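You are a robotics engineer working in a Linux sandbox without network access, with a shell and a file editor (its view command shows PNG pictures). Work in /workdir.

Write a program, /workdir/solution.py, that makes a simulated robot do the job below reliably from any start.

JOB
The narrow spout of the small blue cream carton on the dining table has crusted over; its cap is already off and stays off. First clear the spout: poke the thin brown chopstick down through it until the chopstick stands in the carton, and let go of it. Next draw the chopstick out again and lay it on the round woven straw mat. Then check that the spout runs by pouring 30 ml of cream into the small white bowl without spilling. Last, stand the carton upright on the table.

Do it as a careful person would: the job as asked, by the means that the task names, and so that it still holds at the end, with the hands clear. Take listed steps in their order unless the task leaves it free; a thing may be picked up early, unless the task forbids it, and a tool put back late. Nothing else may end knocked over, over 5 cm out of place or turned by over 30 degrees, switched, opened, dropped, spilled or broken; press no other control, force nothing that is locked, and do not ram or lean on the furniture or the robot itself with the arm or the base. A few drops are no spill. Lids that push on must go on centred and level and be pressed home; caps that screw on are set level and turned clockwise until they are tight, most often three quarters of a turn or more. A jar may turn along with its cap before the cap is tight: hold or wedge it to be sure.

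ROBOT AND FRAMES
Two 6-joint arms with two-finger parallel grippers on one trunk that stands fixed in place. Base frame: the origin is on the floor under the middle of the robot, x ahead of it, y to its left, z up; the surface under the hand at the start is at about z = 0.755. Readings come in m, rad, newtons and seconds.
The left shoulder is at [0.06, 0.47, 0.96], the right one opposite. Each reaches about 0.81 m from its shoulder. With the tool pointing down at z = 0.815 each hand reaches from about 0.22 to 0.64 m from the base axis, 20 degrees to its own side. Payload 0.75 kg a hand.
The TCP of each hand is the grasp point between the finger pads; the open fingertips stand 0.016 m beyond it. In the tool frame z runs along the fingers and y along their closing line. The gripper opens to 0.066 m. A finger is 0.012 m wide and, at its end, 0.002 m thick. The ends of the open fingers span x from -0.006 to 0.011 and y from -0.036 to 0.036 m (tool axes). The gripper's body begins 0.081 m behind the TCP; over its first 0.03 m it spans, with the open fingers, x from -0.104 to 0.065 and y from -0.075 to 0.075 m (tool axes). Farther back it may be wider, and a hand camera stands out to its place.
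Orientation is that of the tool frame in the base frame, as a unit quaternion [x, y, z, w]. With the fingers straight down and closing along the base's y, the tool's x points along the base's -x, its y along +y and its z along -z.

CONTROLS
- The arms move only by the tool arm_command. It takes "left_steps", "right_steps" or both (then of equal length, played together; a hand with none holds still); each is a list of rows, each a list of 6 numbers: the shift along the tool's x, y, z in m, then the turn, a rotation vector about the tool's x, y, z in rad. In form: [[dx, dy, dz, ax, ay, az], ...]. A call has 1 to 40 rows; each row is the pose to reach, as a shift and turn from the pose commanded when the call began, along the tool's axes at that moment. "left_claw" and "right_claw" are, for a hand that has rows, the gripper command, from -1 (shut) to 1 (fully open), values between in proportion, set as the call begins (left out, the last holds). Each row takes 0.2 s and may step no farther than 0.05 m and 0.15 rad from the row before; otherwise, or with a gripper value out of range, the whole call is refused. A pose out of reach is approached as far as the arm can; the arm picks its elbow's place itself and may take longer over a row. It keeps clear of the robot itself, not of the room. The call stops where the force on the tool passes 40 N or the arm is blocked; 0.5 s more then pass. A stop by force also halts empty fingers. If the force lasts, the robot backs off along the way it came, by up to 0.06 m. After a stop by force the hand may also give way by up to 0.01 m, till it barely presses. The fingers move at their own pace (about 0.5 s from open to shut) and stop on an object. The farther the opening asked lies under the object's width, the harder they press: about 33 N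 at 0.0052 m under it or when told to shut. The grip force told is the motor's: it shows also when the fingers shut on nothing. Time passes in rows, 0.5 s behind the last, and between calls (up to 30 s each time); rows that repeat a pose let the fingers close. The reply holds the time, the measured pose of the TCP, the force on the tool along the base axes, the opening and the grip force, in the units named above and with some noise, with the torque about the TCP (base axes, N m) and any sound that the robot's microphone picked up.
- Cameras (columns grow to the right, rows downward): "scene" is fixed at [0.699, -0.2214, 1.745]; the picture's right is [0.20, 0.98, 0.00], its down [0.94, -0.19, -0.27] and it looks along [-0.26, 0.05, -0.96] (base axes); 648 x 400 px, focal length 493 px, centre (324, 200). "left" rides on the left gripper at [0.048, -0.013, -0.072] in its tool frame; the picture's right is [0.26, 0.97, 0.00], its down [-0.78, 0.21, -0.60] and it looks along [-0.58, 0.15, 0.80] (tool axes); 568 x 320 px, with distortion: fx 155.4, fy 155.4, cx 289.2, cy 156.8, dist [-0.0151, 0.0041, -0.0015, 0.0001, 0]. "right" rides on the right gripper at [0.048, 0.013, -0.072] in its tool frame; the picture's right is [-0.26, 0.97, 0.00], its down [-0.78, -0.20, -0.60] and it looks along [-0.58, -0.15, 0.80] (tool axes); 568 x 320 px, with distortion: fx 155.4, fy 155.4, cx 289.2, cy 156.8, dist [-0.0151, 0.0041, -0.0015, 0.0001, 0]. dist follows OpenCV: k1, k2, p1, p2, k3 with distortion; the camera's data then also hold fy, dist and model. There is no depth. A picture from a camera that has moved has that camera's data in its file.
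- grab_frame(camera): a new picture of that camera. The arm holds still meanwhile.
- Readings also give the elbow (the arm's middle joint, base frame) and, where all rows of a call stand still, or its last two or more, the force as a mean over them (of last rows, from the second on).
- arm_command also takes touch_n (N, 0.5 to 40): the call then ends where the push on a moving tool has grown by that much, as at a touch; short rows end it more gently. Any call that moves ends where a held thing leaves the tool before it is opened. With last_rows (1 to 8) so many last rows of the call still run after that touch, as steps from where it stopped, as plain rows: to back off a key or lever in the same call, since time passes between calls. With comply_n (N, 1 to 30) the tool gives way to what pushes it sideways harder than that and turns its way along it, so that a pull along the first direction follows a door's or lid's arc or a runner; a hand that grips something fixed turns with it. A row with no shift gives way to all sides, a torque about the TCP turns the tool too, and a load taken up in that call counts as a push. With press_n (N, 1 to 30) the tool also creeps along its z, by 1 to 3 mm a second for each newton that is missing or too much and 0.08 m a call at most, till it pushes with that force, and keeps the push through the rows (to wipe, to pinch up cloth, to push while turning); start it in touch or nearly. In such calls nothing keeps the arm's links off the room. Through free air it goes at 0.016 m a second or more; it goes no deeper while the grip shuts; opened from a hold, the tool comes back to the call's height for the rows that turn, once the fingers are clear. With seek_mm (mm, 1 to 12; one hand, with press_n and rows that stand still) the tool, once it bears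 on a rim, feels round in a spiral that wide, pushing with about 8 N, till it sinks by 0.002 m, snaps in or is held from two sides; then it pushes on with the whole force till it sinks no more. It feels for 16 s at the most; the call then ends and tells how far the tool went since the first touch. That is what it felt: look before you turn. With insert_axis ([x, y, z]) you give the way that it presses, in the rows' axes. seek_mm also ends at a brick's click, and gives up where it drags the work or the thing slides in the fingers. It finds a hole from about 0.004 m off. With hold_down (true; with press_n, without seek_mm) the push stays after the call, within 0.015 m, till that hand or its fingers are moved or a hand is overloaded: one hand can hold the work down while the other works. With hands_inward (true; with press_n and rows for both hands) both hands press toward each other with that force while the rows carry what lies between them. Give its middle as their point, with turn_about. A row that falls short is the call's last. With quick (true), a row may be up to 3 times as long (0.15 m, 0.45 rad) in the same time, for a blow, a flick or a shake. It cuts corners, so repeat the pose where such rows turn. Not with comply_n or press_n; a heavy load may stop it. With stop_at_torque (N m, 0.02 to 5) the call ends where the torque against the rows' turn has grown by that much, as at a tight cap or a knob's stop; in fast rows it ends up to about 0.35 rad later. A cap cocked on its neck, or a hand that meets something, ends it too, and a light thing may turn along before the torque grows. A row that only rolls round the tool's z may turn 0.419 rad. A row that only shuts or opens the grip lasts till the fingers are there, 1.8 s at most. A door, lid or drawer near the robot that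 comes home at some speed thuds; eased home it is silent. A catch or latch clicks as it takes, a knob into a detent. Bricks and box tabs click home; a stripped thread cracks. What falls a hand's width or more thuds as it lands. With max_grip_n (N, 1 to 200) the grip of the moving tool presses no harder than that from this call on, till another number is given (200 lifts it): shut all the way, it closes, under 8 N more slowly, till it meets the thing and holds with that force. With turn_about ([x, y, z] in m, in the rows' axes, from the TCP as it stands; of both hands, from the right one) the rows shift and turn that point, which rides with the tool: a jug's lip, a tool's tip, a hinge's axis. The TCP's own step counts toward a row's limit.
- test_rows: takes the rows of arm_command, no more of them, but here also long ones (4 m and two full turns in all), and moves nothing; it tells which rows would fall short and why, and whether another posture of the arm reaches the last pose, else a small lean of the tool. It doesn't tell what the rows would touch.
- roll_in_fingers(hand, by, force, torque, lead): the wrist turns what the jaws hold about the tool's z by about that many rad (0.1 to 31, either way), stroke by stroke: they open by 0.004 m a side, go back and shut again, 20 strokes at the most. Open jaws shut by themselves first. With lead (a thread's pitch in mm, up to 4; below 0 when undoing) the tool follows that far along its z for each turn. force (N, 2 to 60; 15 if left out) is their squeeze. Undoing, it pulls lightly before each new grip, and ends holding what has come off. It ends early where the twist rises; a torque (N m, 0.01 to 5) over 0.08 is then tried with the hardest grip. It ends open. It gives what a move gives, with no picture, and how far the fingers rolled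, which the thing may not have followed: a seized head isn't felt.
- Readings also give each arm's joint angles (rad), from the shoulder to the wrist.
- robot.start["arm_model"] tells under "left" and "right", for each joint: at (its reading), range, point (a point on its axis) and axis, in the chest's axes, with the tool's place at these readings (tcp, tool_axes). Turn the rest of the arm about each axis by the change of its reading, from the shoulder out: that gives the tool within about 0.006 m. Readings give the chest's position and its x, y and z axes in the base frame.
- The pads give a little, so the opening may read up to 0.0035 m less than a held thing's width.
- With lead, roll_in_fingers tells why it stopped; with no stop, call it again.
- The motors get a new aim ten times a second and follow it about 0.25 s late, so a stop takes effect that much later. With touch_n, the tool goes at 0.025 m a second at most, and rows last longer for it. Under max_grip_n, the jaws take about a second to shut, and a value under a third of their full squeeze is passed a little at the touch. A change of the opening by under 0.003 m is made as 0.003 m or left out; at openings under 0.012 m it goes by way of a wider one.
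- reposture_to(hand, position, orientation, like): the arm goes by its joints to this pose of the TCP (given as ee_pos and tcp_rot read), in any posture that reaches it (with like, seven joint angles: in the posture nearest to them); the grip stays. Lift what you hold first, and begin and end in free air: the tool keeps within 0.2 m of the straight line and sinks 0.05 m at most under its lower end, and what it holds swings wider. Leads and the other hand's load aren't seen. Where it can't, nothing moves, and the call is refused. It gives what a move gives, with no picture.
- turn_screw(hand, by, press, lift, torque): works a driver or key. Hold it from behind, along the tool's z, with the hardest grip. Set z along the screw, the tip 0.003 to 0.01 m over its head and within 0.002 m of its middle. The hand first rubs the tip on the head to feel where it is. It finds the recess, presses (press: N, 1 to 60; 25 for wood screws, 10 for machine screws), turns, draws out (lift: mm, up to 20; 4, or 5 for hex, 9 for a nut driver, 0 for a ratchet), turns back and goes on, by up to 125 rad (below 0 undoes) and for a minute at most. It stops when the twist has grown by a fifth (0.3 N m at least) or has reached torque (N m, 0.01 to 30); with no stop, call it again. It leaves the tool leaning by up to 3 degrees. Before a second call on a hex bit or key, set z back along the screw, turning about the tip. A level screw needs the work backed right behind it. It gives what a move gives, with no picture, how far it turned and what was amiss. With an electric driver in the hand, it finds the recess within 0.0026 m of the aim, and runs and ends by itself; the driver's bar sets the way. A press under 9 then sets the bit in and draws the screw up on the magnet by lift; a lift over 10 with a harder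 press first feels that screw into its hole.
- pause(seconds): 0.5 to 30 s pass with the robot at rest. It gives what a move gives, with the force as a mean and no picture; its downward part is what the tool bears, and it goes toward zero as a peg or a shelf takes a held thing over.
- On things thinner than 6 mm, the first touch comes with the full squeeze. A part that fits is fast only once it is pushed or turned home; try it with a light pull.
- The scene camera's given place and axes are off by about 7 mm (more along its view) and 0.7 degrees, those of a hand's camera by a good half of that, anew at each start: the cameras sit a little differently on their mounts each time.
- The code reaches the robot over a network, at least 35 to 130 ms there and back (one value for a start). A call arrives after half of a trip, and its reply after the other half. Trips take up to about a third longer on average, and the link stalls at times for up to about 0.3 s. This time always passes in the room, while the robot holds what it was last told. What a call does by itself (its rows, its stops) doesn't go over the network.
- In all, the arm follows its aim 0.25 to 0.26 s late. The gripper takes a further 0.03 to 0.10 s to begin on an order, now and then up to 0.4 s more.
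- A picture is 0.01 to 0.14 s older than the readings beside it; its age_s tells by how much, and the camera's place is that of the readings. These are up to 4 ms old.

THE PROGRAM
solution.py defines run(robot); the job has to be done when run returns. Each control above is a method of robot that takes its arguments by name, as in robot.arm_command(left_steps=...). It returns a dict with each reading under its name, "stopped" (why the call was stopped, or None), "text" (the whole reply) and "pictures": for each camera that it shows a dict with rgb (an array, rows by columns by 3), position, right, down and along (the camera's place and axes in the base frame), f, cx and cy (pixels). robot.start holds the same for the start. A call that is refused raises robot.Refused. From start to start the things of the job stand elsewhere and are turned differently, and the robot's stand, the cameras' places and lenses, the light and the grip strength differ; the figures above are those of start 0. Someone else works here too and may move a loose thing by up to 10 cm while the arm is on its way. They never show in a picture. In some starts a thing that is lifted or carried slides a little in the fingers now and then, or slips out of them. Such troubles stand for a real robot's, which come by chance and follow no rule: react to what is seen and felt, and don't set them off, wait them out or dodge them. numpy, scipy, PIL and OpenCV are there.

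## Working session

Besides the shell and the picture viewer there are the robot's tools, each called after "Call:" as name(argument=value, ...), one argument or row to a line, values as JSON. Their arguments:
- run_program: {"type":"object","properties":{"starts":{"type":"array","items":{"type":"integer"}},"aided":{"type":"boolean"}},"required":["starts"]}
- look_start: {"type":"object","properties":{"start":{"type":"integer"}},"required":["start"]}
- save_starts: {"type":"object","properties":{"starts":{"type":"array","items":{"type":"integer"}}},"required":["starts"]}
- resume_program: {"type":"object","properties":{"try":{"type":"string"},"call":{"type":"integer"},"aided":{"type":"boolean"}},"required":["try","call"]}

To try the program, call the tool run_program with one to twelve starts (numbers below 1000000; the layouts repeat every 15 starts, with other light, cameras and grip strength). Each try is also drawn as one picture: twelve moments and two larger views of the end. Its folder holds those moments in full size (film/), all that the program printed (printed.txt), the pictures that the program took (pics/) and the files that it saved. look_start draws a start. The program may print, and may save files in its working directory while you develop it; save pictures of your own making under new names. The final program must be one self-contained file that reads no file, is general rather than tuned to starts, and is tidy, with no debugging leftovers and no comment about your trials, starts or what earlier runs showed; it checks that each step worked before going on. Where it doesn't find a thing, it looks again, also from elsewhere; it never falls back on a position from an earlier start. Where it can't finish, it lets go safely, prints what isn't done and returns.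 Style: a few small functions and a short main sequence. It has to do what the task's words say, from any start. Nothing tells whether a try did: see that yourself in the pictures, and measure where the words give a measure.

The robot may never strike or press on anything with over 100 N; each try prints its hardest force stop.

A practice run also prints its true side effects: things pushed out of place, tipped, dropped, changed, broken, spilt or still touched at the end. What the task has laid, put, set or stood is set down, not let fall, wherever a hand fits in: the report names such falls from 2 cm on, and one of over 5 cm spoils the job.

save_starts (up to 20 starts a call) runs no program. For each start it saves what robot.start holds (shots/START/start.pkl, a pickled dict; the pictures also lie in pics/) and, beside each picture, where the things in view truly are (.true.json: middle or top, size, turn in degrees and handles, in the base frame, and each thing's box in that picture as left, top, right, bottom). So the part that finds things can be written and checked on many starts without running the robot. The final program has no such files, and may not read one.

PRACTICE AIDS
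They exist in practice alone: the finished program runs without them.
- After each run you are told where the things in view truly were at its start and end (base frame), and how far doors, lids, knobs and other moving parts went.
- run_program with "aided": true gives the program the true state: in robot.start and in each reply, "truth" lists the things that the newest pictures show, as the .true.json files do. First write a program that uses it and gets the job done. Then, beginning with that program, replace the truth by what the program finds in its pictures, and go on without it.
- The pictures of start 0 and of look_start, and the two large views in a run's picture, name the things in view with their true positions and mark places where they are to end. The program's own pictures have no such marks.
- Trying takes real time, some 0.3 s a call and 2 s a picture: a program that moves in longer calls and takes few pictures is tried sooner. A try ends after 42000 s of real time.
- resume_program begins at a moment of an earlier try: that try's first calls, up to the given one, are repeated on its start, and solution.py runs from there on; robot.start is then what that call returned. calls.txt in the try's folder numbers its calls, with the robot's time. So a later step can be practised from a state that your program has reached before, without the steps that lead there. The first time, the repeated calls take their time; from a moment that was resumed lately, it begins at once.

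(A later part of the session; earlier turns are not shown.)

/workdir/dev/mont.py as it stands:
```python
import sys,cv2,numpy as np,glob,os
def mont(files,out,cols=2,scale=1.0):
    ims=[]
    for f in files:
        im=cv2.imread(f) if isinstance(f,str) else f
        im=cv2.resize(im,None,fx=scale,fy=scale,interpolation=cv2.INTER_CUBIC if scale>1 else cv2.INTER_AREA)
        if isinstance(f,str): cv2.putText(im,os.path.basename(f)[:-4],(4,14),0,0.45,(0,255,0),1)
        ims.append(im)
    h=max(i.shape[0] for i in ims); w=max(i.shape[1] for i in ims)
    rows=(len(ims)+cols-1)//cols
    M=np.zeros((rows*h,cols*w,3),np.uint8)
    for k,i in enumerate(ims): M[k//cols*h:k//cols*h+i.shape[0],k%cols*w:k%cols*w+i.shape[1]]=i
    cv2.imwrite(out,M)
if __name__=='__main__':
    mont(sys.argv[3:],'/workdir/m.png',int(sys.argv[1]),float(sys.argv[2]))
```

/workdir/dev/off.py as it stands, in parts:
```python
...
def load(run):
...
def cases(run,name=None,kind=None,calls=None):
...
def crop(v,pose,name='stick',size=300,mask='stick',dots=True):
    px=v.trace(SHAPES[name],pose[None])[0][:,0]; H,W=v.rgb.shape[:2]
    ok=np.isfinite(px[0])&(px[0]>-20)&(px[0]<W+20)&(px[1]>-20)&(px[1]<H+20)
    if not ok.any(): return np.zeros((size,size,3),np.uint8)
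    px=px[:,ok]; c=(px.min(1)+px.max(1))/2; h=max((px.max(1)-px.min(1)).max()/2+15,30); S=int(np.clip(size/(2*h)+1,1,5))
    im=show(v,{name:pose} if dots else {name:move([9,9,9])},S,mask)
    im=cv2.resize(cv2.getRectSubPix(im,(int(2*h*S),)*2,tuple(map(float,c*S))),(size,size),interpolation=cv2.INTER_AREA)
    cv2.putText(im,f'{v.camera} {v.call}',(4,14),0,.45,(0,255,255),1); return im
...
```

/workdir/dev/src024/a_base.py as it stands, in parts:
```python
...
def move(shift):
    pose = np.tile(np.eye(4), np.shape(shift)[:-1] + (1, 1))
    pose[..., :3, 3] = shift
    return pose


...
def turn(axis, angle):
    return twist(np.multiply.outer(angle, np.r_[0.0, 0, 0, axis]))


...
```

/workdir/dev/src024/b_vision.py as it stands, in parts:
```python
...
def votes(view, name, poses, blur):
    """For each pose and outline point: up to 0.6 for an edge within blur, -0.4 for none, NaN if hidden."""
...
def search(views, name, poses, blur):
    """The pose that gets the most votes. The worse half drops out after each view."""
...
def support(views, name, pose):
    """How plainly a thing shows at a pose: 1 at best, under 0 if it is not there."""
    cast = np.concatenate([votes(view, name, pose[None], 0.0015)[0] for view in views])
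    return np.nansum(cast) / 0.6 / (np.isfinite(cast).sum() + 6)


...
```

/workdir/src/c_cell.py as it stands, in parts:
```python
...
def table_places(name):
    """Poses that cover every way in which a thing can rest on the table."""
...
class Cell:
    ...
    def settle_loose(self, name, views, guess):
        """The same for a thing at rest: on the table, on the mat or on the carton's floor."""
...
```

View /workdir/runs/024_start55/film.png

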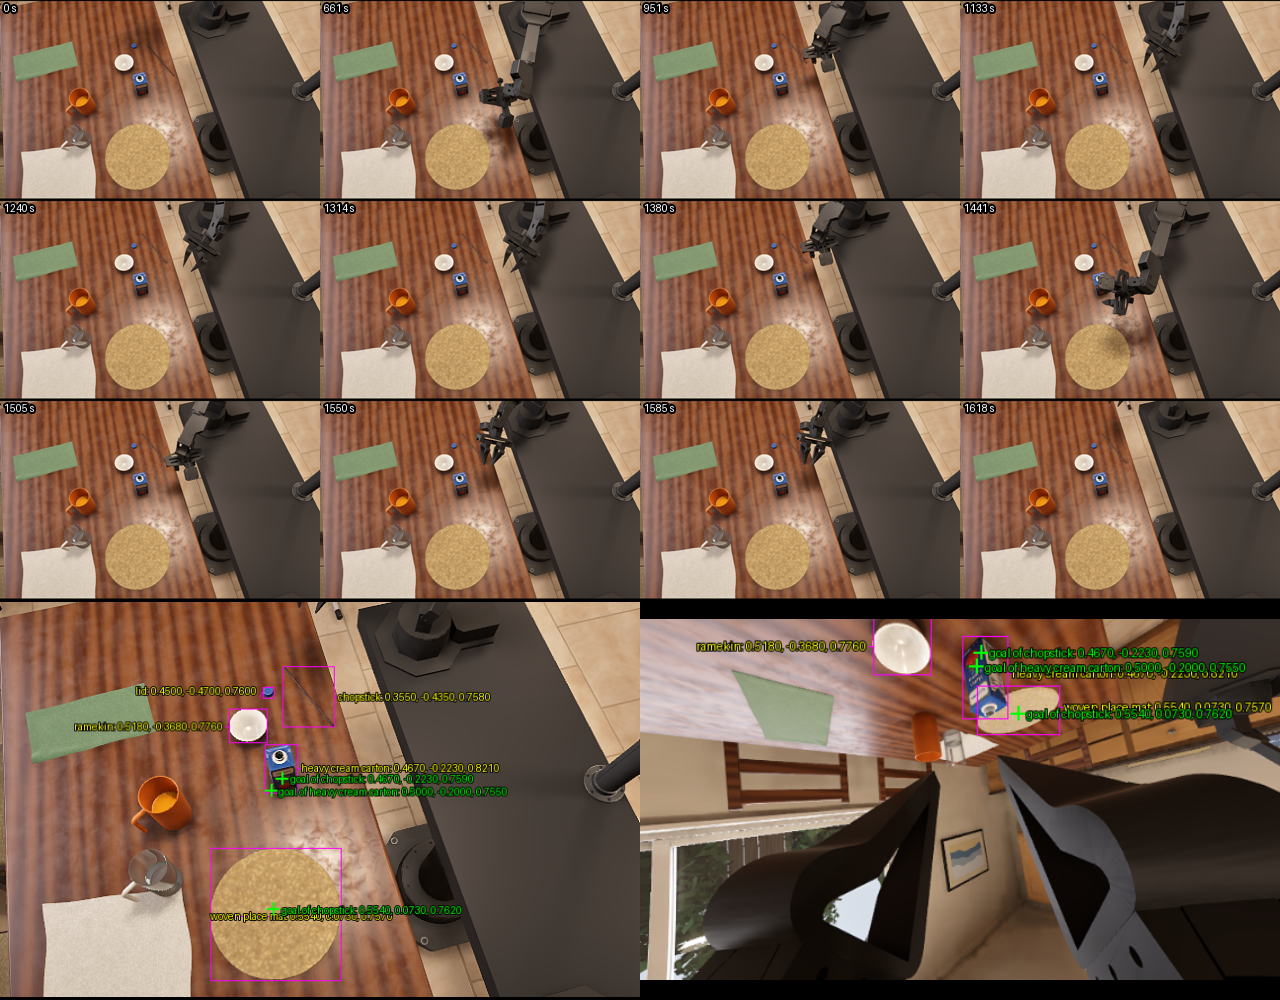

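View /workdir/runs/024_start50/pics/083_scene.png

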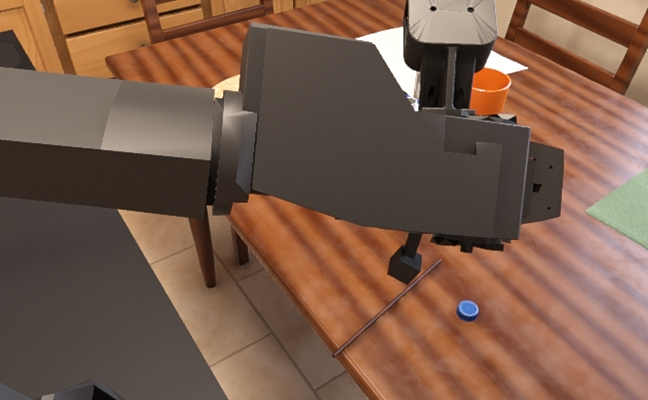

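```bash
cd /workdir/dev && export OMP_NUM_THREADS=1 OPENBLAS_NUM_THREADS=1 && cat > w1.py <<'EOF'
from off import *
import cv2
seen={}
for f in sorted(glob.glob('/workdir/runs/*/pics/000_scene.json')+glob.glob('/workdir/shots/*/pics/000_scene.json')):
    j=json.load(open(f)); s=int(f.split('/')[3].split('start')[-1])
    seen[s]=j
for s,j in sorted(seen.items()): print(s,np.round(j['position'],2),np.round(j['along'],2),round(j['f']))
ims=[cv2.imread(f'/workdir/runs/024_start50/pics/{n}_scene.png') for n in ('000','030','078','083')]
mont(ims,'/workdir/m.png',2)
EOF
python w1.py
```

```text
0 [ 0.7  -0.22  1.74] [-0.26  0.05 -0.96] 493
1 [ 0.59 -0.11  1.75] [-0.14  0.02 -0.99] 452
2 [-0.2  -0.48  1.35] [ 0.68  0.47 -0.56] 550
3 [0.76 0.35 1.55] [-0.39 -0.5  -0.77] 506
4 [0.59 0.15 1.72] [-0.16 -0.27 -0.95] 435
5 [-0.02 -0.11  2.03] [ 0.39 -0.02 -0.92] 550
6 [ 0.5  -0.08  1.76] [-0.06 -0.14 -0.99] 479
7 [0.65 0.23 1.71] [-0.31 -0.3  -0.9 ] 435
8 [0.83 0.72 1.67] [-0.33 -0.67 -0.67] 550
9 [ 0.4  -0.17  1.77] [ 0.02  0.04 -1.  ] 431
10 [0.91 0.66 2.19] [-0.3  -0.48 -0.82] 550
11 [-0.08 -0.04  2.07] [ 0.42 -0.04 -0.91] 550
12 [0.57 0.19 1.75] [-0.1  -0.24 -0.97] 494
13 [ 0.43 -0.13  1.79] [ 0.11  0.1  -0.99] 322
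14 [0.63 0.18 1.68] [-0.16 -0.31 -0.94] 463
15 [ 0.4  -0.06  1.79] [ 0.05 -0.09 -0.99] 368
16 [ 0.62 -0.01  2.12] [-0.17 -0.02 -0.99] 550
17 [-0.15 -0.35  1.51] [ 0.65  0.31 -0.69] 550
18 [0.87 0.54 1.84] [-0.37 -0.54 -0.76] 550
19 [ 0.64 -0.1   1.74] [-0.22  0.01 -0.98] 498
20 [-0.19 -0.37  1.36] [ 0.74  0.36 -0.57] 524
21 [ 0.37 -0.19  1.75] [ 0.04  0.09 -0.99] 517
22 [0.2  0.11 1.72] [ 0.22 -0.18 -0.96] 550
23 [0.44 0.53 1.5 ] [-0.03 -0.69 -0.72] 467
24 [0.5  0.04 2.11] [-0.04 -0.11 -0.99] 550
25 [0.88 0.27 1.48] [-0.58 -0.44 -0.69] 430
26 [-0.04 -1.09  1.4 ] [ 0.45  0.78 -0.44] 550
27 [ 0.43 -0.11  1.77] [ 0.05  0.07 -1.  ] 493
28 [ 0.55 -0.11  1.79] [-0.16  0.05 -0.99] 357
29 [0.69 0.28 2.02] [-0.16 -0.3  -0.94] 550
31 [0.31 0.16 1.74] [ 0.1  -0.26 -0.96] 419
32 [-0.67 -0.91  1.76] [ 0.68  0.51 -0.52] 550
33 [0.91 0.95 2.01] [-0.3  -0.65 -0.7 ] 550
34 [ 0.63 -0.3   1.73] [-0.24  0.21 -0.95] 475
35 [ 0.2  -0.1   1.73] [ 0.28 -0.02 -0.96] 498
36 [0.67 0.05 1.7 ] [-0.33 -0.25 -0.91] 550
37 [ 0.39 -0.19  1.76] [ 0.03  0.16 -0.99] 421
39 [0.44 0.17 1.73] [-0.04 -0.28 -0.96] 421
40 [1.15 0.31 1.71] [-0.64 -0.36 -0.68] 550
41 [-0.29 -0.51  1.21] [ 0.8   0.48 -0.36] 550
42 [0.14 0.1  2.08] [ 0.31 -0.08 -0.95] 550
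43 [0.73 0.21 1.73] [-0.29 -0.3  -0.91] 490
44 [ 0.52 -0.22  1.73] [-0.08  0.14 -0.99] 478
45 [0.19 0.04 1.73] [ 0.31 -0.22 -0.93] 414
46 [ 0.72 -0.04  1.71] [-0.33 -0.   -0.94] 492
47 [-0.87 -1.15  2.2 ] [ 0.62  0.5  -0.61] 550
48 [0.65 0.35 1.6 ] [-0.26 -0.49 -0.83] 470
49 [ 0.73 -0.05  1.7 ] [-0.32 -0.04 -0.95] 461
50 [ 0.1  -0.68  1.34] [ 0.41  0.63 -0.66] 550
51 [ 0.51 -0.12  1.75] [-0.13  0.01 -0.99] 416
52 [0.35 0.03 1.77] [ 0.05 -0.11 -0.99] 392
53 [0.77 0.45 1.48] [-0.4  -0.62 -0.68] 550
54 [ 0.54 -0.22  1.76] [-0.14  0.09 -0.99] 418
55 [0.5  0.26 1.84] [-0.09 -0.35 -0.93] 501
56 [ 0.07 -0.11  1.76] [ 0.35  0.06 -0.93] 492
```

View /workdir/m.png

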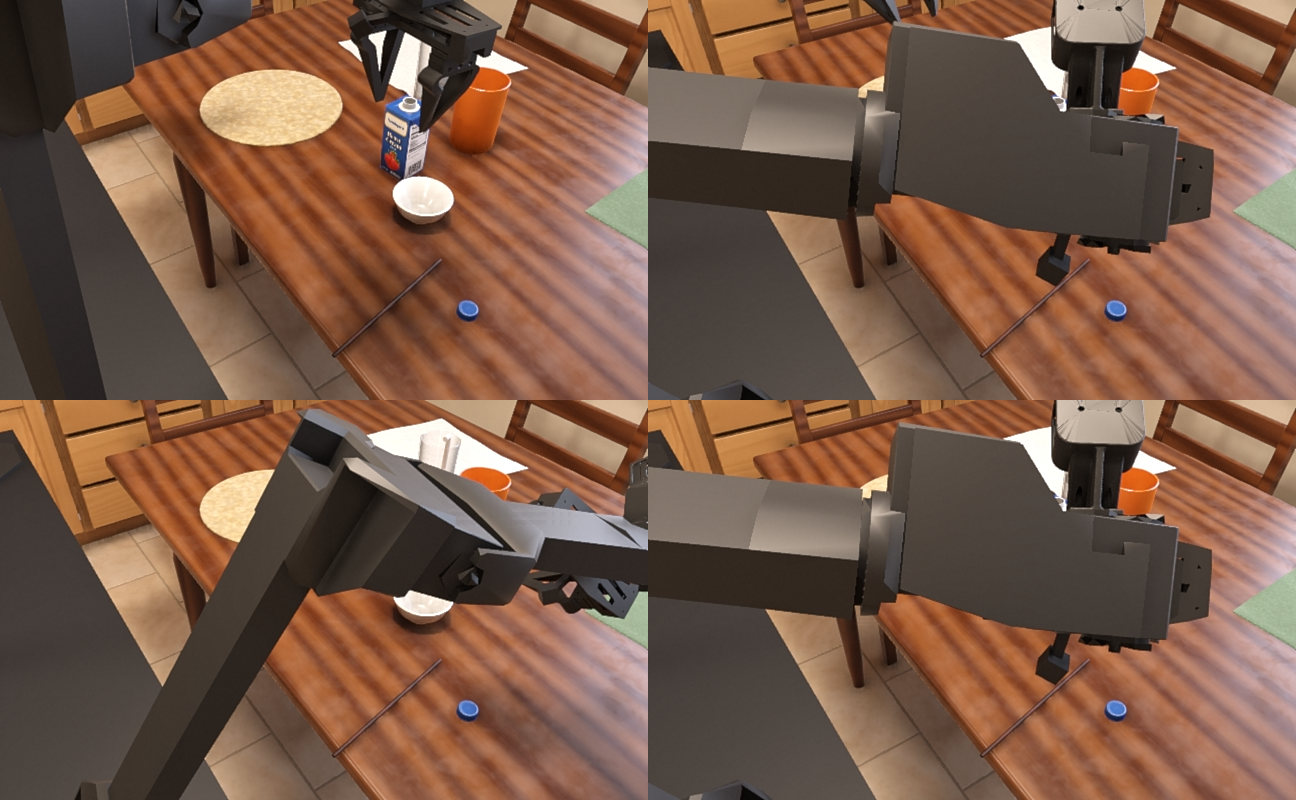

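```bash
cd /workdir/dev && export OMP_NUM_THREADS=1 OPENBLAS_NUM_THREADS=1 && cat > w2.py <<'EOF'
from off import *
ims=[]
for c,cell,V in cases('/workdir/runs/024_start55','stick','locate',(83,91,95,100,104,120)):
    t=c['truth']['chopstick']; P=move(np.add(t['centre'],[-.003,.001,0]))@turn(Z,radians(t['yaw']))@turn(X,pi/2)
    s,Q=cell.settle_loose('stick',V,P)
    print(c['call'],'true',t['centre'],t['yaw'],'support %.2f'%s,Q[:3,3]*1e3,[ '%s%d %.2f'%(v.camera[0],v.call,support([v],'stick',Q)) for v in V])
    pl=table_places('stick'); d=norm(pl[:,:2,3]-Q[:2,3],axis=1)+.1*norm(np.cross(pl[:,:3,2],Q[:3,2]),axis=1)
    print('   nearest',[ '%.1f'%sum(np.nansum(votes(v,'stick',pl[i][None],.003)) for v in V) for i in np.argsort(d)[:8]], 'true %.1f'%sum(np.nansum(votes(v,'stick',Q[None],.003)) for v in V))
    g=search(V,'stick',pl,.003); print('   found',g[:3,3]*1e3,'%.1f'%sum(np.nansum(votes(v,'stick',g[None],.003)) for v in V))
    if c['call'] in (83,104,120):
        for v in V[-4:]: ims.append(crop(v,Q,size=320,dots=True))
mont(ims,'/workdir/m.png',4)
EOF
python w2.py
```

```text
83 true [0.355, -0.435, 0.758] 21.0 support 0.17 [ 351.45 -434.21  758.06] ['s81 0.13', 'l82 0.00', 'r83 0.14']
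   nearest ['-1.1', '0.1', '0.2', '-3.3', '-5.9', '-5.8', '-2.7', '-6.0'] true 2.2
   found [ 281.7  -333.75  758.  ] 1.7
91 true [0.355, -0.435, 0.758] 21.0 support 0.13 [ 351.08 -434.35  758.  ] ['s89 0.13', 'l90 0.00', 'r91 0.00']
   nearest ['-0.7', '-1.7', '-3.0', '-3.4', '-8.0', '-8.6', '-5.3', '-6.9'] true 2.2
   found [ 280. -300.  758.] 2.0
95 true [0.355, -0.435, 0.758] 21.0 support 0.09 [ 351.94 -434.02  758.42] ['s89 0.09', 'l90 0.00', 'r91 0.00', 'r94 0.00', 's95 0.11']
   nearest ['-1.6', '-5.7', '-8.2', '-4.5', '-21.4', '-18.5', '-19.7', '-12.8'] true 3.0
   found [ 281.7  -333.75  758.  ] 1.4
100 true [0.355, -0.435, 0.758] 21.0 support 0.11 [ 351.89 -434.04  758.42] ['l90 0.00', 'r91 0.00', 'r94 0.01', 's95 0.11', 'r99 0.00', 's100 0.14']
   nearest ['-0.5', '-5.5', '-8.0', '-3.5', '-21.2', '-19.0', '-19.4', '-12.9'] true 3.8
   found [ 283.15 -308.42  758.  ] 4.9
104 true [0.355, -0.435, 0.758] 21.0 support 0.12 [ 351.7  -434.11  758.46] ['r94 -0.02', 's95 0.12', 'r99 0.00', 's100 0.15', 'r103 0.02', 's104 0.15']
   nearest ['-1.6', '-7.4', '-13.6', '-5.7', '-33.2', '-30.2', '-30.1', '-20.4'] true 6.3
   found [ 283.15 -308.42  758.  ] 3.5
120 true [0.355, -0.435, 0.758] 21.0 support 0.14 [ 351.09 -434.35  758.  ] ['s118 0.14', 'l119 0.00', 'r120 0.00']
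   nearest ['-0.4', '-0.7', '-1.6', '-3.0', '-7.5', '-8.3', '-4.9', '-6.7'] true 2.2
   found [ 280. -300.  758.] 3.5
```

View /workdir/m.png

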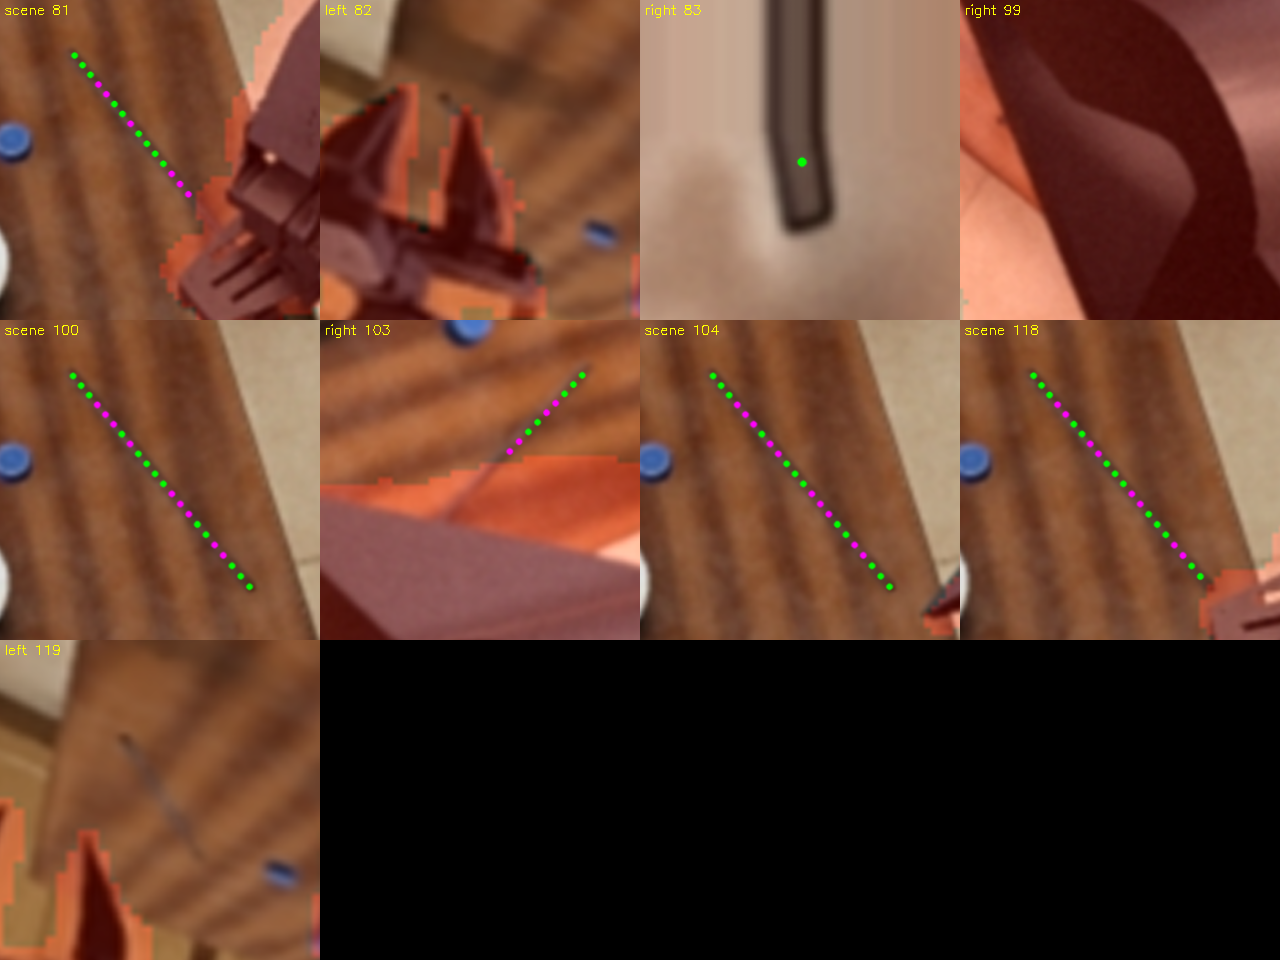

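```bash
cd /workdir && for s in 48 51 45; do echo "== $s"; grep -v "^[0-9]* tip" runs/024_start$s/verbose.txt | cut -c1-190 | awk '$1<200' | head -64; done
```

```text
== 48
66 settle stick 0.54 [ 0.4292 -0.3222  0.7569] z [0.36 0.93 0.  ] err [ 3.  1. -1.] tilt 0
66 calibrate scene 0.82  left 0.96 [ 0.4  0.2 -0.2  0.1  2.2  4.5] right 0.98 [ 0.8  0.2 -0.1 -1.  -1.7 -0. ]
66 find_things DONE t 137
70 settle stick 0.44 [ 0.4295 -0.3201  0.7581] z [0.36 0.93 0.  ] err [3. 3. 0.] tilt 0
71 choose right cost 0.00 q [ 0.51  0.44  1.49  0.02  1.24 -0.68]
76 settle stick 0.44 [ 0.4301 -0.3225  0.758 ] z [0.33 0.94 0.  ] err [4. 0. 0.] tilt 0
76 choose right cost 0.00 q [ 0.51  0.43  1.5   0.02  1.23 -0.72]
83 settle stick 0.04 [ 0.4084 -0.3574  0.758 ] z [0.34 0.94 0.  ] err [13. 19. -0.] tilt 23
83 settle stick -0.07 [ 0.435  -0.3851  0.758 ] z [ 0.02 -1.    0.  ] err [40. -9.  0.] tilt 23
83 settle stick -0.07 [ 0.435  -0.3851  0.758 ] z [ 0.02 -1.    0.  ] err [40. -9.  0.] tilt 23
83 settle stick 0.04 [ 0.3958 -0.1095  0.8653] z [0.19 0.19 0.96] err [  1. 266. 107.] tilt 23
87 FAILURE poke_spout the fingers missed the stick
95 settle stick -0.51 [ 0.4263 -0.3635  0.758 ] z [0.27 0.96 0.  ] err [31. 13. -0.] tilt 23
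95 settle stick 0.28 [ 0.3965 -0.3756  0.758 ] z [0.37 0.93 0.  ] err [2. 0. 0.] tilt 23
99 settle stick 0.39 [ 0.3974 -0.3738  0.7583] z [0.37 0.93 0.  ] err [2. 2. 0.] tilt 23
101 choose right cost 0.00 q [ 0.43  0.28  1.75  0.02  1.14 -0.75]
106 settle stick 0.32 [ 0.3989 -0.3744  0.758 ] z [0.35 0.94 0.  ] err [4. 2. 0.] tilt 23
106 settle stick 0.50 [ 0.3774 -0.4218  0.758 ] z [0.39 0.92 0.  ] err [-18. -46.  -0.] tilt 23
110 settle stick 0.34 [ 0.3934 -0.3852  0.7582] z [0.38 0.93 0.  ] err [-2. -9.  0.] tilt 23
110 settle stick 0.44 [ 0.3975 -0.3741  0.7583] z [0.37 0.93 0.  ] err [2. 2. 0.] tilt 23
115 settle stick 0.40 [ 0.3975 -0.3739  0.7583] z [0.37 0.93 0.  ] err [3. 2. 0.] tilt 23
116 choose right cost 0.00 q [ 0.43  0.28  1.75  0.02  1.14 -0.75]
121 settle stick 0.40 [ 0.3989 -0.3745  0.758 ] z [0.34 0.94 0.  ] err [4. 2. 0.] tilt 23
121 choose right cost 0.00 q [ 0.43  0.28  1.75  0.02  1.14 -0.78]
128 settle stick 0.10 [ 0.3997 -0.3747  0.758 ] z [0.35 0.94 0.  ] err [5. 1. 0.] tilt 23
128 settle stick 0.33 [ 0.3957 -0.3963  0.758 ] z [0.27 0.96 0.  ] err [  1. -20.   0.] tilt 23
128 FAILURE poke_spout the stick has been moved
136 settle stick 0.30 [ 0.3972 -0.374   0.758 ] z [0.37 0.93 0.  ] err [ 2.  2. -0.] tilt 23
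136 settle stick 0.30 [ 0.3972 -0.3737  0.758 ] z [0.37 0.93 0.  ] err [2. 2. 0.] tilt 23
140 settle stick 0.37 [ 0.3973 -0.374   0.7584] z [0.37 0.93 0.  ] err [2. 2. 0.] tilt 23
142 choose right cost 0.00 q [ 0.43  0.28  1.75  0.02  1.14 -0.75]
147 settle stick 0.34 [ 0.3988 -0.3746  0.758 ] z [0.34 0.94 0.  ] err [4. 1. 0.] tilt 23
147 settle stick 0.50 [ 0.3775 -0.4219  0.758 ] z [0.39 0.92 0.  ] err [-18. -46.  -0.] tilt 23
151 settle stick 0.33 [ 0.3934 -0.3852  0.7582] z [0.38 0.93 0.  ] err [-2. -9.  0.] tilt 23
151 settle stick 0.44 [ 0.3974 -0.3741  0.7583] z [0.37 0.93 0.  ] err [2. 2. 0.] tilt 23
156 settle stick 0.40 [ 0.3974 -0.3741  0.7583] z [0.37 0.93 0.  ] err [2. 2. 0.] tilt 23
157 choose right cost 0.00 q [ 0.43  0.28  1.75  0.02  1.14 -0.75]
162 settle stick 0.35 [ 0.3988 -0.3747  0.758 ] z [0.34 0.94 0.  ] err [4. 1. 0.] tilt 23
162 settle stick 0.44 [ 0.379  -0.4225  0.758 ] z [0.37 0.93 0.  ] err [-16. -47.  -0.] tilt 23
162 choose right cost 0.00 q [ 0.43  0.28  1.75  0.02  1.14 -0.78]
169 settle stick 0.12 [ 0.3997 -0.375   0.758 ] z [0.34 0.94 0.  ] err [ 5.  1. -0.] tilt 23
169 settle stick 0.31 [ 0.3955 -0.3962  0.758 ] z [0.27 0.96 0.  ] err [  1. -20.   0.] tilt 23
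169 FAILURE poke_spout the stick has been moved
173 let_go DONE t 305
177 settle stick 0.29 [ 0.3964 -0.3758  0.758 ] z [0.37 0.93 0.  ] err [ 1.  0. -0.] tilt 23
177 settle stick 0.31 [ 0.3972 -0.3737  0.758 ] z [0.37 0.93 0.  ] err [2. 2. 0.] tilt 23
181 settle stick 0.39 [ 0.3974 -0.3741  0.7584] z [0.37 0.93 0.  ] err [2. 2. 0.] tilt 23
183 choose right cost 0.00 q [ 0.43  0.28  1.75  0.02  1.14 -0.75]
188 settle stick 0.35 [ 0.3988 -0.3746  0.758 ] z [0.35 0.94 0.  ] err [4. 1. 0.] tilt 23
188 settle stick 0.50 [ 0.3773 -0.4218  0.758 ] z [0.4  0.92 0.  ] err [-18. -46.  -0.] tilt 23
192 settle stick 0.35 [ 0.3935 -0.3852  0.7582] z [0.38 0.93 0.  ] err [-2. -9.  0.] tilt 23
197 settle stick 0.41 [ 0.3975 -0.3739  0.7582] z [0.37 0.93 0.  ] err [3. 2. 0.] tilt 23
198 choose right cost 0.00 q [ 0.43  0.28  1.75  0.02  1.14 -0.75]
== 51
66 settle stick 0.76 [ 0.3666 -0.3062  0.7566] z [0.12 0.99 0.  ] err [ 5. -2. -1.] tilt 0
66 calibrate scene 0.86  left 0.93 [ 0.8 -0.2  0.2 -2.5 -0.8 -1.5] right 0.97 [ 0.9 -0.1 -0.4 -2.4 -1.4  0.6]
66 find_things DONE t 138
70 settle stick 0.80 [ 0.3664 -0.3061  0.7578] z [0.12 0.99 0.  ] err [ 4. -2. -0.] tilt 0
71 choose right cost 0.00 q [ 0.25 -0.02  2.15  0.04  1.05  1.94]
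76 settle stick 0.66 [ 0.3667 -0.3042  0.7578] z [0.12 0.99 0.  ] err [ 5. -0. -0.] tilt 0
76 choose right cost 0.00 q [ 0.26 -0.02  2.15  0.04  1.05  1.95]
83 settle stick 0.59 [ 0.3669 -0.3042  0.7578] z [0.11 0.99 0.  ] err [ 5. -0. -0.] tilt 0
87 FAILURE poke_spout the fingers missed the stick
95 settle stick 0.77 [ 0.3683 -0.3064  0.7578] z [0.11 0.99 0.  ] err [ 4. -2. -0.] tilt 23
96 choose right cost 0.00 q [ 0.25 -0.02  2.14  0.04  1.05  1.94]
101 settle stick 0.68 [ 0.3685 -0.3064  0.7578] z [0.12 0.99 0.  ] err [ 4. -2. -0.] tilt 23
101 choose right cost 0.00 q [ 0.25 -0.02  2.14  0.04  1.05  1.95]
107 settle stick 0.53 [ 0.3683 -0.3064  0.7578] z [0.12 0.99 0.  ] err [ 4. -2. -0.] tilt 23
112 take stick width 0.0046
112 choose right cost 0.58 q [0.17 0.27 2.21 0.04 0.69 1.87]
113 choose right cost 0.02 q [ 0.07  0.15  1.81 -1.4  -1.22  1.16]
114 choose left cost 0.39 q [-1.27  0.77  0.89 -2.25 -0.74  2.11]
117 choose left cost 0.46 q [-0.85  0.74  0.95 -0.21  0.45  0.32]
122 settle carton 0.32 [ 0.4941 -0.2324  0.755 ] z [0. 0. 1.] err [ 3. -0.  1.] tilt 0
122 settle carton 0.32 [ 0.4941 -0.2326  0.755 ] z [0. 0. 1.] err [ 3. -1.  1.] tilt 0
122 settle spout 0.68 [ 0.4946 -0.2336  0.7554] z [0. 0. 1.] err [ 4. -2.  1.] tilt 0
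122 settle stick 0.76 [ 0.4967 -0.2302  1.0315] z [0.04 0.02 1.  ] err [ 3. -0. -2.] tilt 88
122 settle stick 0.77 [ 0.4963 -0.23    1.0316] z [0.04 0.02 1.  ] err [ 2.  0. -1.] tilt 88
122 track_stick seen 0.76 hold [0.0851 0.0017 0.016 ] [-1.     -0.0018  0.0082] err [ 3. -0. -2.] tilt 88
122 watch_spout miss 0.0038 est [ 2.1  3.4 33.5] true [ 3.  2. 35.] hold [0.0851 0.0017 0.016 ] [-1.     -0.0018  0.0082]
122 choose right cost 0.02 q [ 0.06  0.15  1.81 -1.39 -1.24  1.15]
124 choose left cost 0.39 q [-1.27  0.77  0.89  0.89  0.77 -1.03]
127 choose left cost 0.46 q [-0.85  0.74  0.95 -0.21  0.45  0.32]
132 settle carton 0.33 [ 0.4942 -0.2321  0.755 ] z [0. 0. 1.] err [ 3. -0.  0.] tilt 0
132 settle carton 0.33 [ 0.4942 -0.2323  0.755 ] z [0. 0. 1.] err [ 3. -0.  1.] tilt 0
132 settle spout 0.70 [ 0.4944 -0.2329  0.7556] z [0. 0. 1.] err [ 3. -1.  1.] tilt 0
132 settle stick 0.81 [ 0.4927 -0.2332  1.0107] z [-0. -0.  1.] err [ 3. -0. -0.] tilt 90
132 settle stick 0.81 [ 0.4927 -0.2332  1.0107] z [-0. -0.  1.] err [ 3. -0. -0.] tilt 90
132 track_stick seen 0.81 hold [0.0851 0.0027 0.0164] [-1.     -0.0037  0.0081] err [ 3. -0. -0.] tilt 90
132 watch_spout miss 0.0014 est [-1.6 -0.3 12.7] true [-1. -1. 13.] hold [0.0851 0.0027 0.0164] [-1.     -0.0037  0.0081]
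133 choose left cost 0.39 q [-1.27  0.77  0.9   0.9   0.76 -1.04]
136 choose left cost 0.46 q [-0.85  0.73  0.96 -0.21  0.45  0.32]
141 settle carton 0.35 [ 0.4942 -0.2331  0.755 ] z [0. 0. 1.] err [ 3. -1.  0.] tilt 0
141 settle carton 0.34 [ 0.4942 -0.2328  0.755 ] z [0. 0. 1.] err [ 3. -1.  1.] tilt 0
141 settle spout 0.66 [ 0.4948 -0.2338  0.7555] z [0. 0. 1.] err [ 4. -2.  1.] tilt 0
141 settle stick 0.78 [ 0.4927 -0.2333  0.9736] z [ 0.01 -0.01  1.  ] err [ 4. -1. -1.] tilt 90
141 settle stick 0.78 [ 0.4927 -0.2333  0.9737] z [ 0.01 -0.01  1.  ] err [ 4. -1. -1.] tilt 90
141 track_stick seen 0.78 hold [0.0851 0.0014 0.0156] [-1.     -0.0022  0.0045] err [ 4. -1. -1.] tilt 90
141 watch_spout miss 0.0030 est [ -2.1   0.6 -24.4] true [ -2.   0. -22.] hold [0.0851 0.0014 0.0156] [-1.     -0.0022  0.0045]
141 thread_stick in -0.0244 miss 0.0030 true [ -2.   0. -22.]
152 settle stick 0.55 [ 0.4901 -0.2337  0.869 ] z [-0.   -0.03  1.  ] err [ 4. -3.  0.] tilt 90
152 poke_spout DONE t 264
156 settle stick 0.55 [ 0.4903 -0.2333  0.869 ] z [-0.   -0.03  1.  ] err [ 4. -2. -0.] tilt 90
157 choose right cost 0.03 q [ 0.37 -0.1   2.   -2.71 -0.57 -0.55]
162 settle stick 0.57 [ 0.4898 -0.232   0.869 ] z [ 0.   -0.01  1.  ] err [ 4. -1. -0.] tilt 90
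162 choose right cost 0.03 q [ 0.39 -0.09  1.97 -2.77 -0.58 -0.49]
169 settle stick 0.50 [ 0.4897 -0.2321  0.869 ] z [ 0.   -0.01  1.  ] err [ 4. -1. -0.] tilt 90
175 take stick width 0.0046
178 settle stick 0.55 [ 0.4601 -0.2521  1.0277] z [-0.24 -0.13  0.96] err [ 2. -3. -1.] tilt 103
178 settle stick 0.62 [ 0.4479 -0.265   1.0254] z [-0.07  0.05  1.  ] err [-10. -16.  -4.] tilt 103
178 track_stick seen 0.55 hold [-0.0587 -0.0007  0.0752] [ 0.6358 -0.0017 -0.7718] err [ 2. -3. -1.] tilt 103
179 choose right cost 0.00 q [ 1.05  0.48  1.79 -1.36  0.44  1.74]
184 settle mat 0.86 [0.4811 0.0219 0.755 ] z [0. 0. 1.] err [ 4. -1.  0.] tilt 0
187 settle stick 0.63 [0.4775 0.0209 0.8609] z [-0.86 -0.51  0.02] err [ 4. -0. -1.] tilt 19
187 settle stick 0.63 [0.4776 0.0209 0.8609] z [-0.86 -0.51  0.02] err [ 4. -0. -1.] tilt 19
187 track_stick seen 0.63 hold [-0.0563  0.0027  0.0771] [ 0.6347 -0.0095 -0.7727] err [ 4. -0. -1.] tilt 19
187 choose right cost 0.00 q [ 1.04  0.48  1.8  -1.38  0.43  1.75]
198 settle stick 0.89 [0.4807 0.0226 0.761 ] z [-0.87 -0.5   0.  ] err [ 4. -0. -1.] tilt 23
== 45
66 settle stick 0.68 [ 0.4311 -0.2913  0.7573] z [0.67 0.74 0.  ] err [-2.  2. -1.] tilt 0
66 calibrate scene 0.87  left 0.79 [-0.7  0.5 -0.1  2.9  1.  -2.3] right 0.96 [ 0.3  0.2 -0.4  0.4 -0.1  3.2]
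66 find_things DONE t 140
70 settle stick 0.60 [ 0.4305 -0.2907  0.7581] z [0.67 0.74 0.  ] err [-2.  2.  0.] tilt 0
71 choose right cost 0.00 q [ 0.35  0.06  2.05 -0.01  1.03  2.6 ]
76 settle stick 0.69 [ 0.4311 -0.2913  0.7576] z [0.67 0.75 0.  ] err [-2.  2. -0.] tilt 0
76 choose right cost 0.00 q [ 0.35  0.06  2.05 -0.01  1.03  2.6 ]
83 settle stick 0.65 [ 0.4298 -0.2927  0.7576] z [0.66 0.75 0.  ] err [-3.  0. -0.] tilt 0
89 take stick width 0.0044
89 choose right cost 0.14 q [ 0.29  0.34  2.09 -0.01  0.72  2.54]
90 choose right cost 0.02 q [ 0.2   0.28  1.62 -1.42 -1.13  1.15]
91 choose left cost 0.26 q [-1.22  0.73  0.94 -2.25 -0.87  1.96]
94 choose left cost 0.41 q [-0.75  0.79  0.91 -0.88  0.63  1.05]
99 settle carton 0.29 [ 0.5287 -0.1761  0.755 ] z [0. 0. 1.] err [-2.  5.  1.] tilt 0
99 settle carton 0.29 [ 0.5287 -0.1761  0.755 ] z [0. 0. 1.] err [-2.  5.  1.] tilt 0
99 settle spout 0.71 [ 0.5302 -0.1771  0.7552] z [0. 0. 1.] err [-1.  4.  1.] tilt 0
99 settle stick 0.83 [ 0.5332 -0.175   1.0275] z [0.05 0.01 1.  ] err [ 0.  5. -0.] tilt 89
99 settle stick 0.83 [ 0.5333 -0.175   1.0278] z [0.05 0.01 1.  ] err [ 0.  5. -0.] tilt 89
99 track_stick seen 0.83 hold [ 0.085  -0.0004  0.0156] [-1.     -0.0087  0.0018] err [ 0.  5. -0.] tilt 89
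99 watch_spout miss 0.0041 est [ 3.   2.1 29.5] true [ 2.  1. 31.] hold [ 0.085  -0.0004  0.0156] [-1.     -0.0087  0.0018]
99 choose right cost 0.02 q [ 0.2   0.28  1.63 -1.41 -1.13  1.13]
102 choose left cost 0.26 q [-1.22  0.73  0.94 -2.25 -0.88  1.96]
105 choose left cost 0.41 q [-0.76  0.79  0.91 -0.88  0.63  1.05]
110 settle carton 0.32 [ 0.5285 -0.1763  0.755 ] z [0. 0. 1.] err [-3.  5.  1.] tilt 0
110 settle carton 0.32 [ 0.5285 -0.1763  0.755 ] z [0. 0. 1.] err [-3.  5.  1.] tilt 0
110 settle spout 0.73 [ 0.5298 -0.1766  0.7555] z [0. 0. 1.] err [-1.  4.  1.] tilt 0
110 settle stick 0.83 [ 0.5276 -0.1765  1.0109] z [0. 0. 1.] err [-0.  6. -0.] tilt 90
110 settle stick 0.83 [ 0.5276 -0.1765  1.0109] z [0. 0. 1.] err [-0.  6. -0.] tilt 90
110 track_stick seen 0.83 hold [ 0.0851 -0.0003  0.0158] [-1.     -0.007   0.0041] err [-0.  6. -0.] tilt 90
110 watch_spout miss 0.0026 est [-2.2  0.1 12.9] true [-3. -1. 13.] hold [ 0.0851 -0.0003  0.0158] [-1.     -0.007   0.0041]
112 choose left cost 0.26 q [-1.22  0.73  0.95 -2.25 -0.87  1.96]
115 choose left cost 0.41 q [-0.75  0.79  0.92 -0.88  0.63  1.06]
120 settle carton 0.32 [ 0.5284 -0.1764  0.755 ] z [0. 0. 1.] err [-3.  5.  1.] tilt 0
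120 settle carton 0.32 [ 0.5285 -0.1762  0.755 ] z [0. 0. 1.] err [-3.  5.  1.] tilt 0
120 settle spout 0.70 [ 0.53   -0.1767  0.7554] z [0. 0. 1.] err [-1.  4.  1.] tilt 0
120 settle stick 0.83 [ 0.5329 -0.1768  1.0107] z [-0.01 -0.01  1.  ] err [-0.  5. -0.] tilt 91
120 settle stick 0.83 [ 0.5329 -0.1768  1.0107] z [-0.01 -0.01  1.  ] err [-0.  5. -0.] tilt 91
120 track_stick seen 0.83 hold [ 0.085  -0.0007  0.016 ] [-1.     -0.0062  0.0017] err [-0.  5. -0.] tilt 91
120 watch_spout miss 0.0038 est [ 2.9 -0.1 12.7] true [ 2. -1. 13.] hold [ 0.085  -0.0007  0.016 ] [-1.     -0.0062  0.0017]
121 choose left cost 0.26 q [-1.22  0.73  0.95 -2.25 -0.87  1.96]
124 choose left cost 0.41 q [-0.75  0.79  0.92 -0.88  0.63  1.06]
129 settle carton 0.31 [ 0.5286 -0.1761  0.755 ] z [0. 0. 1.] err [-2.  5.  1.] tilt 0
129 settle carton 0.31 [ 0.5286 -0.1763  0.755 ] z [0. 0. 1.] err [-2.  5.  1.] tilt 0
129 settle spout 0.74 [ 0.5301 -0.1765  0.7553] z [0. 0. 1.] err [-1.  4.  1.] tilt 0
129 settle stick 0.83 [ 0.527  -0.1759  1.0111] z [0.01 0.   1.  ] err [-1.  5.  0.] tilt 90
129 settle stick 0.83 [ 0.527  -0.1759  1.0111] z [0.01 0.   1.  ] err [-1.  5.  0.] tilt 90
129 track_stick seen 0.83 hold [0.085  0.     0.0161] [-1.     -0.0086  0.0019] err [-1.  5.  0.] tilt 90
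129 watch_spout miss 0.0039 est [-3.2  0.7 13.1] true [-3.  0. 13.] hold [0.085  0.     0.0161] [-1.     -0.0086  0.0019]
131 choose left cost 0.26 q [-1.22  0.73  0.95 -2.25 -0.87  1.96]
134 choose left cost 0.41 q [-0.75  0.79  0.92 -0.88  0.63  1.06]
139 settle carton 0.32 [ 0.5287 -0.1761  0.755 ] z [0. 0. 1.] err [-2.  5.  0.] tilt 0
139 settle carton 0.32 [ 0.5287 -0.1762  0.755 ] z [0. 0. 1.] err [-2.  5.  1.] tilt 0
139 settle spout 0.72 [ 0.5301 -0.1766  0.7554] z [0. 0. 1.] err [-1.  4.  1.] tilt 0
139 settle stick 0.82 [ 0.5324 -0.1778  1.0171] z [-0.01  0.    1.  ] err [-1.  5.  0.] tilt 91
139 settle stick 0.82 [ 0.5324 -0.1778  1.0171] z [-0.01  0.    1.  ] err [-1.  5.  0.] tilt 91
139 track_stick seen 0.82 hold [ 0.0851 -0.0002  0.0158] [-0.9999 -0.0083  0.007 ] err [-1.  5.  0.] tilt 91
139 watch_spout miss 0.0043 est [ 2.3 -1.2 19.1] true [ 2. -2. 19.] hold [ 0.0851 -0.0002  0.0158] [-0.9999 -0.0083  0.007 ]
139 FAILURE poke_spout the chopstick misses the spout
142 choose right cost 0.02 q [ 0.2   0.28  1.63 -1.41 -1.13  1.13]
143 choose left cost 0.26 q [-1.22  0.73  0.95 -2.25 -0.87  1.96]
146 choose left cost 0.41 q [-0.75  0.79  0.92 -0.88  0.63  1.06]
151 settle carton 0.32 [ 0.5287 -0.1764  0.755 ] z [0. 0. 1.] err [-2.  5.  0.] tilt 0
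151 settle carton 0.32 [ 0.5286 -0.1764  0.755 ] z [0. 0. 1.] err [-2.  5.  1.] tilt 0
151 settle spout 0.72 [ 0.5302 -0.177   0.7552] z [0. 0. 1.] err [-1.  4.  1.] tilt 0
```

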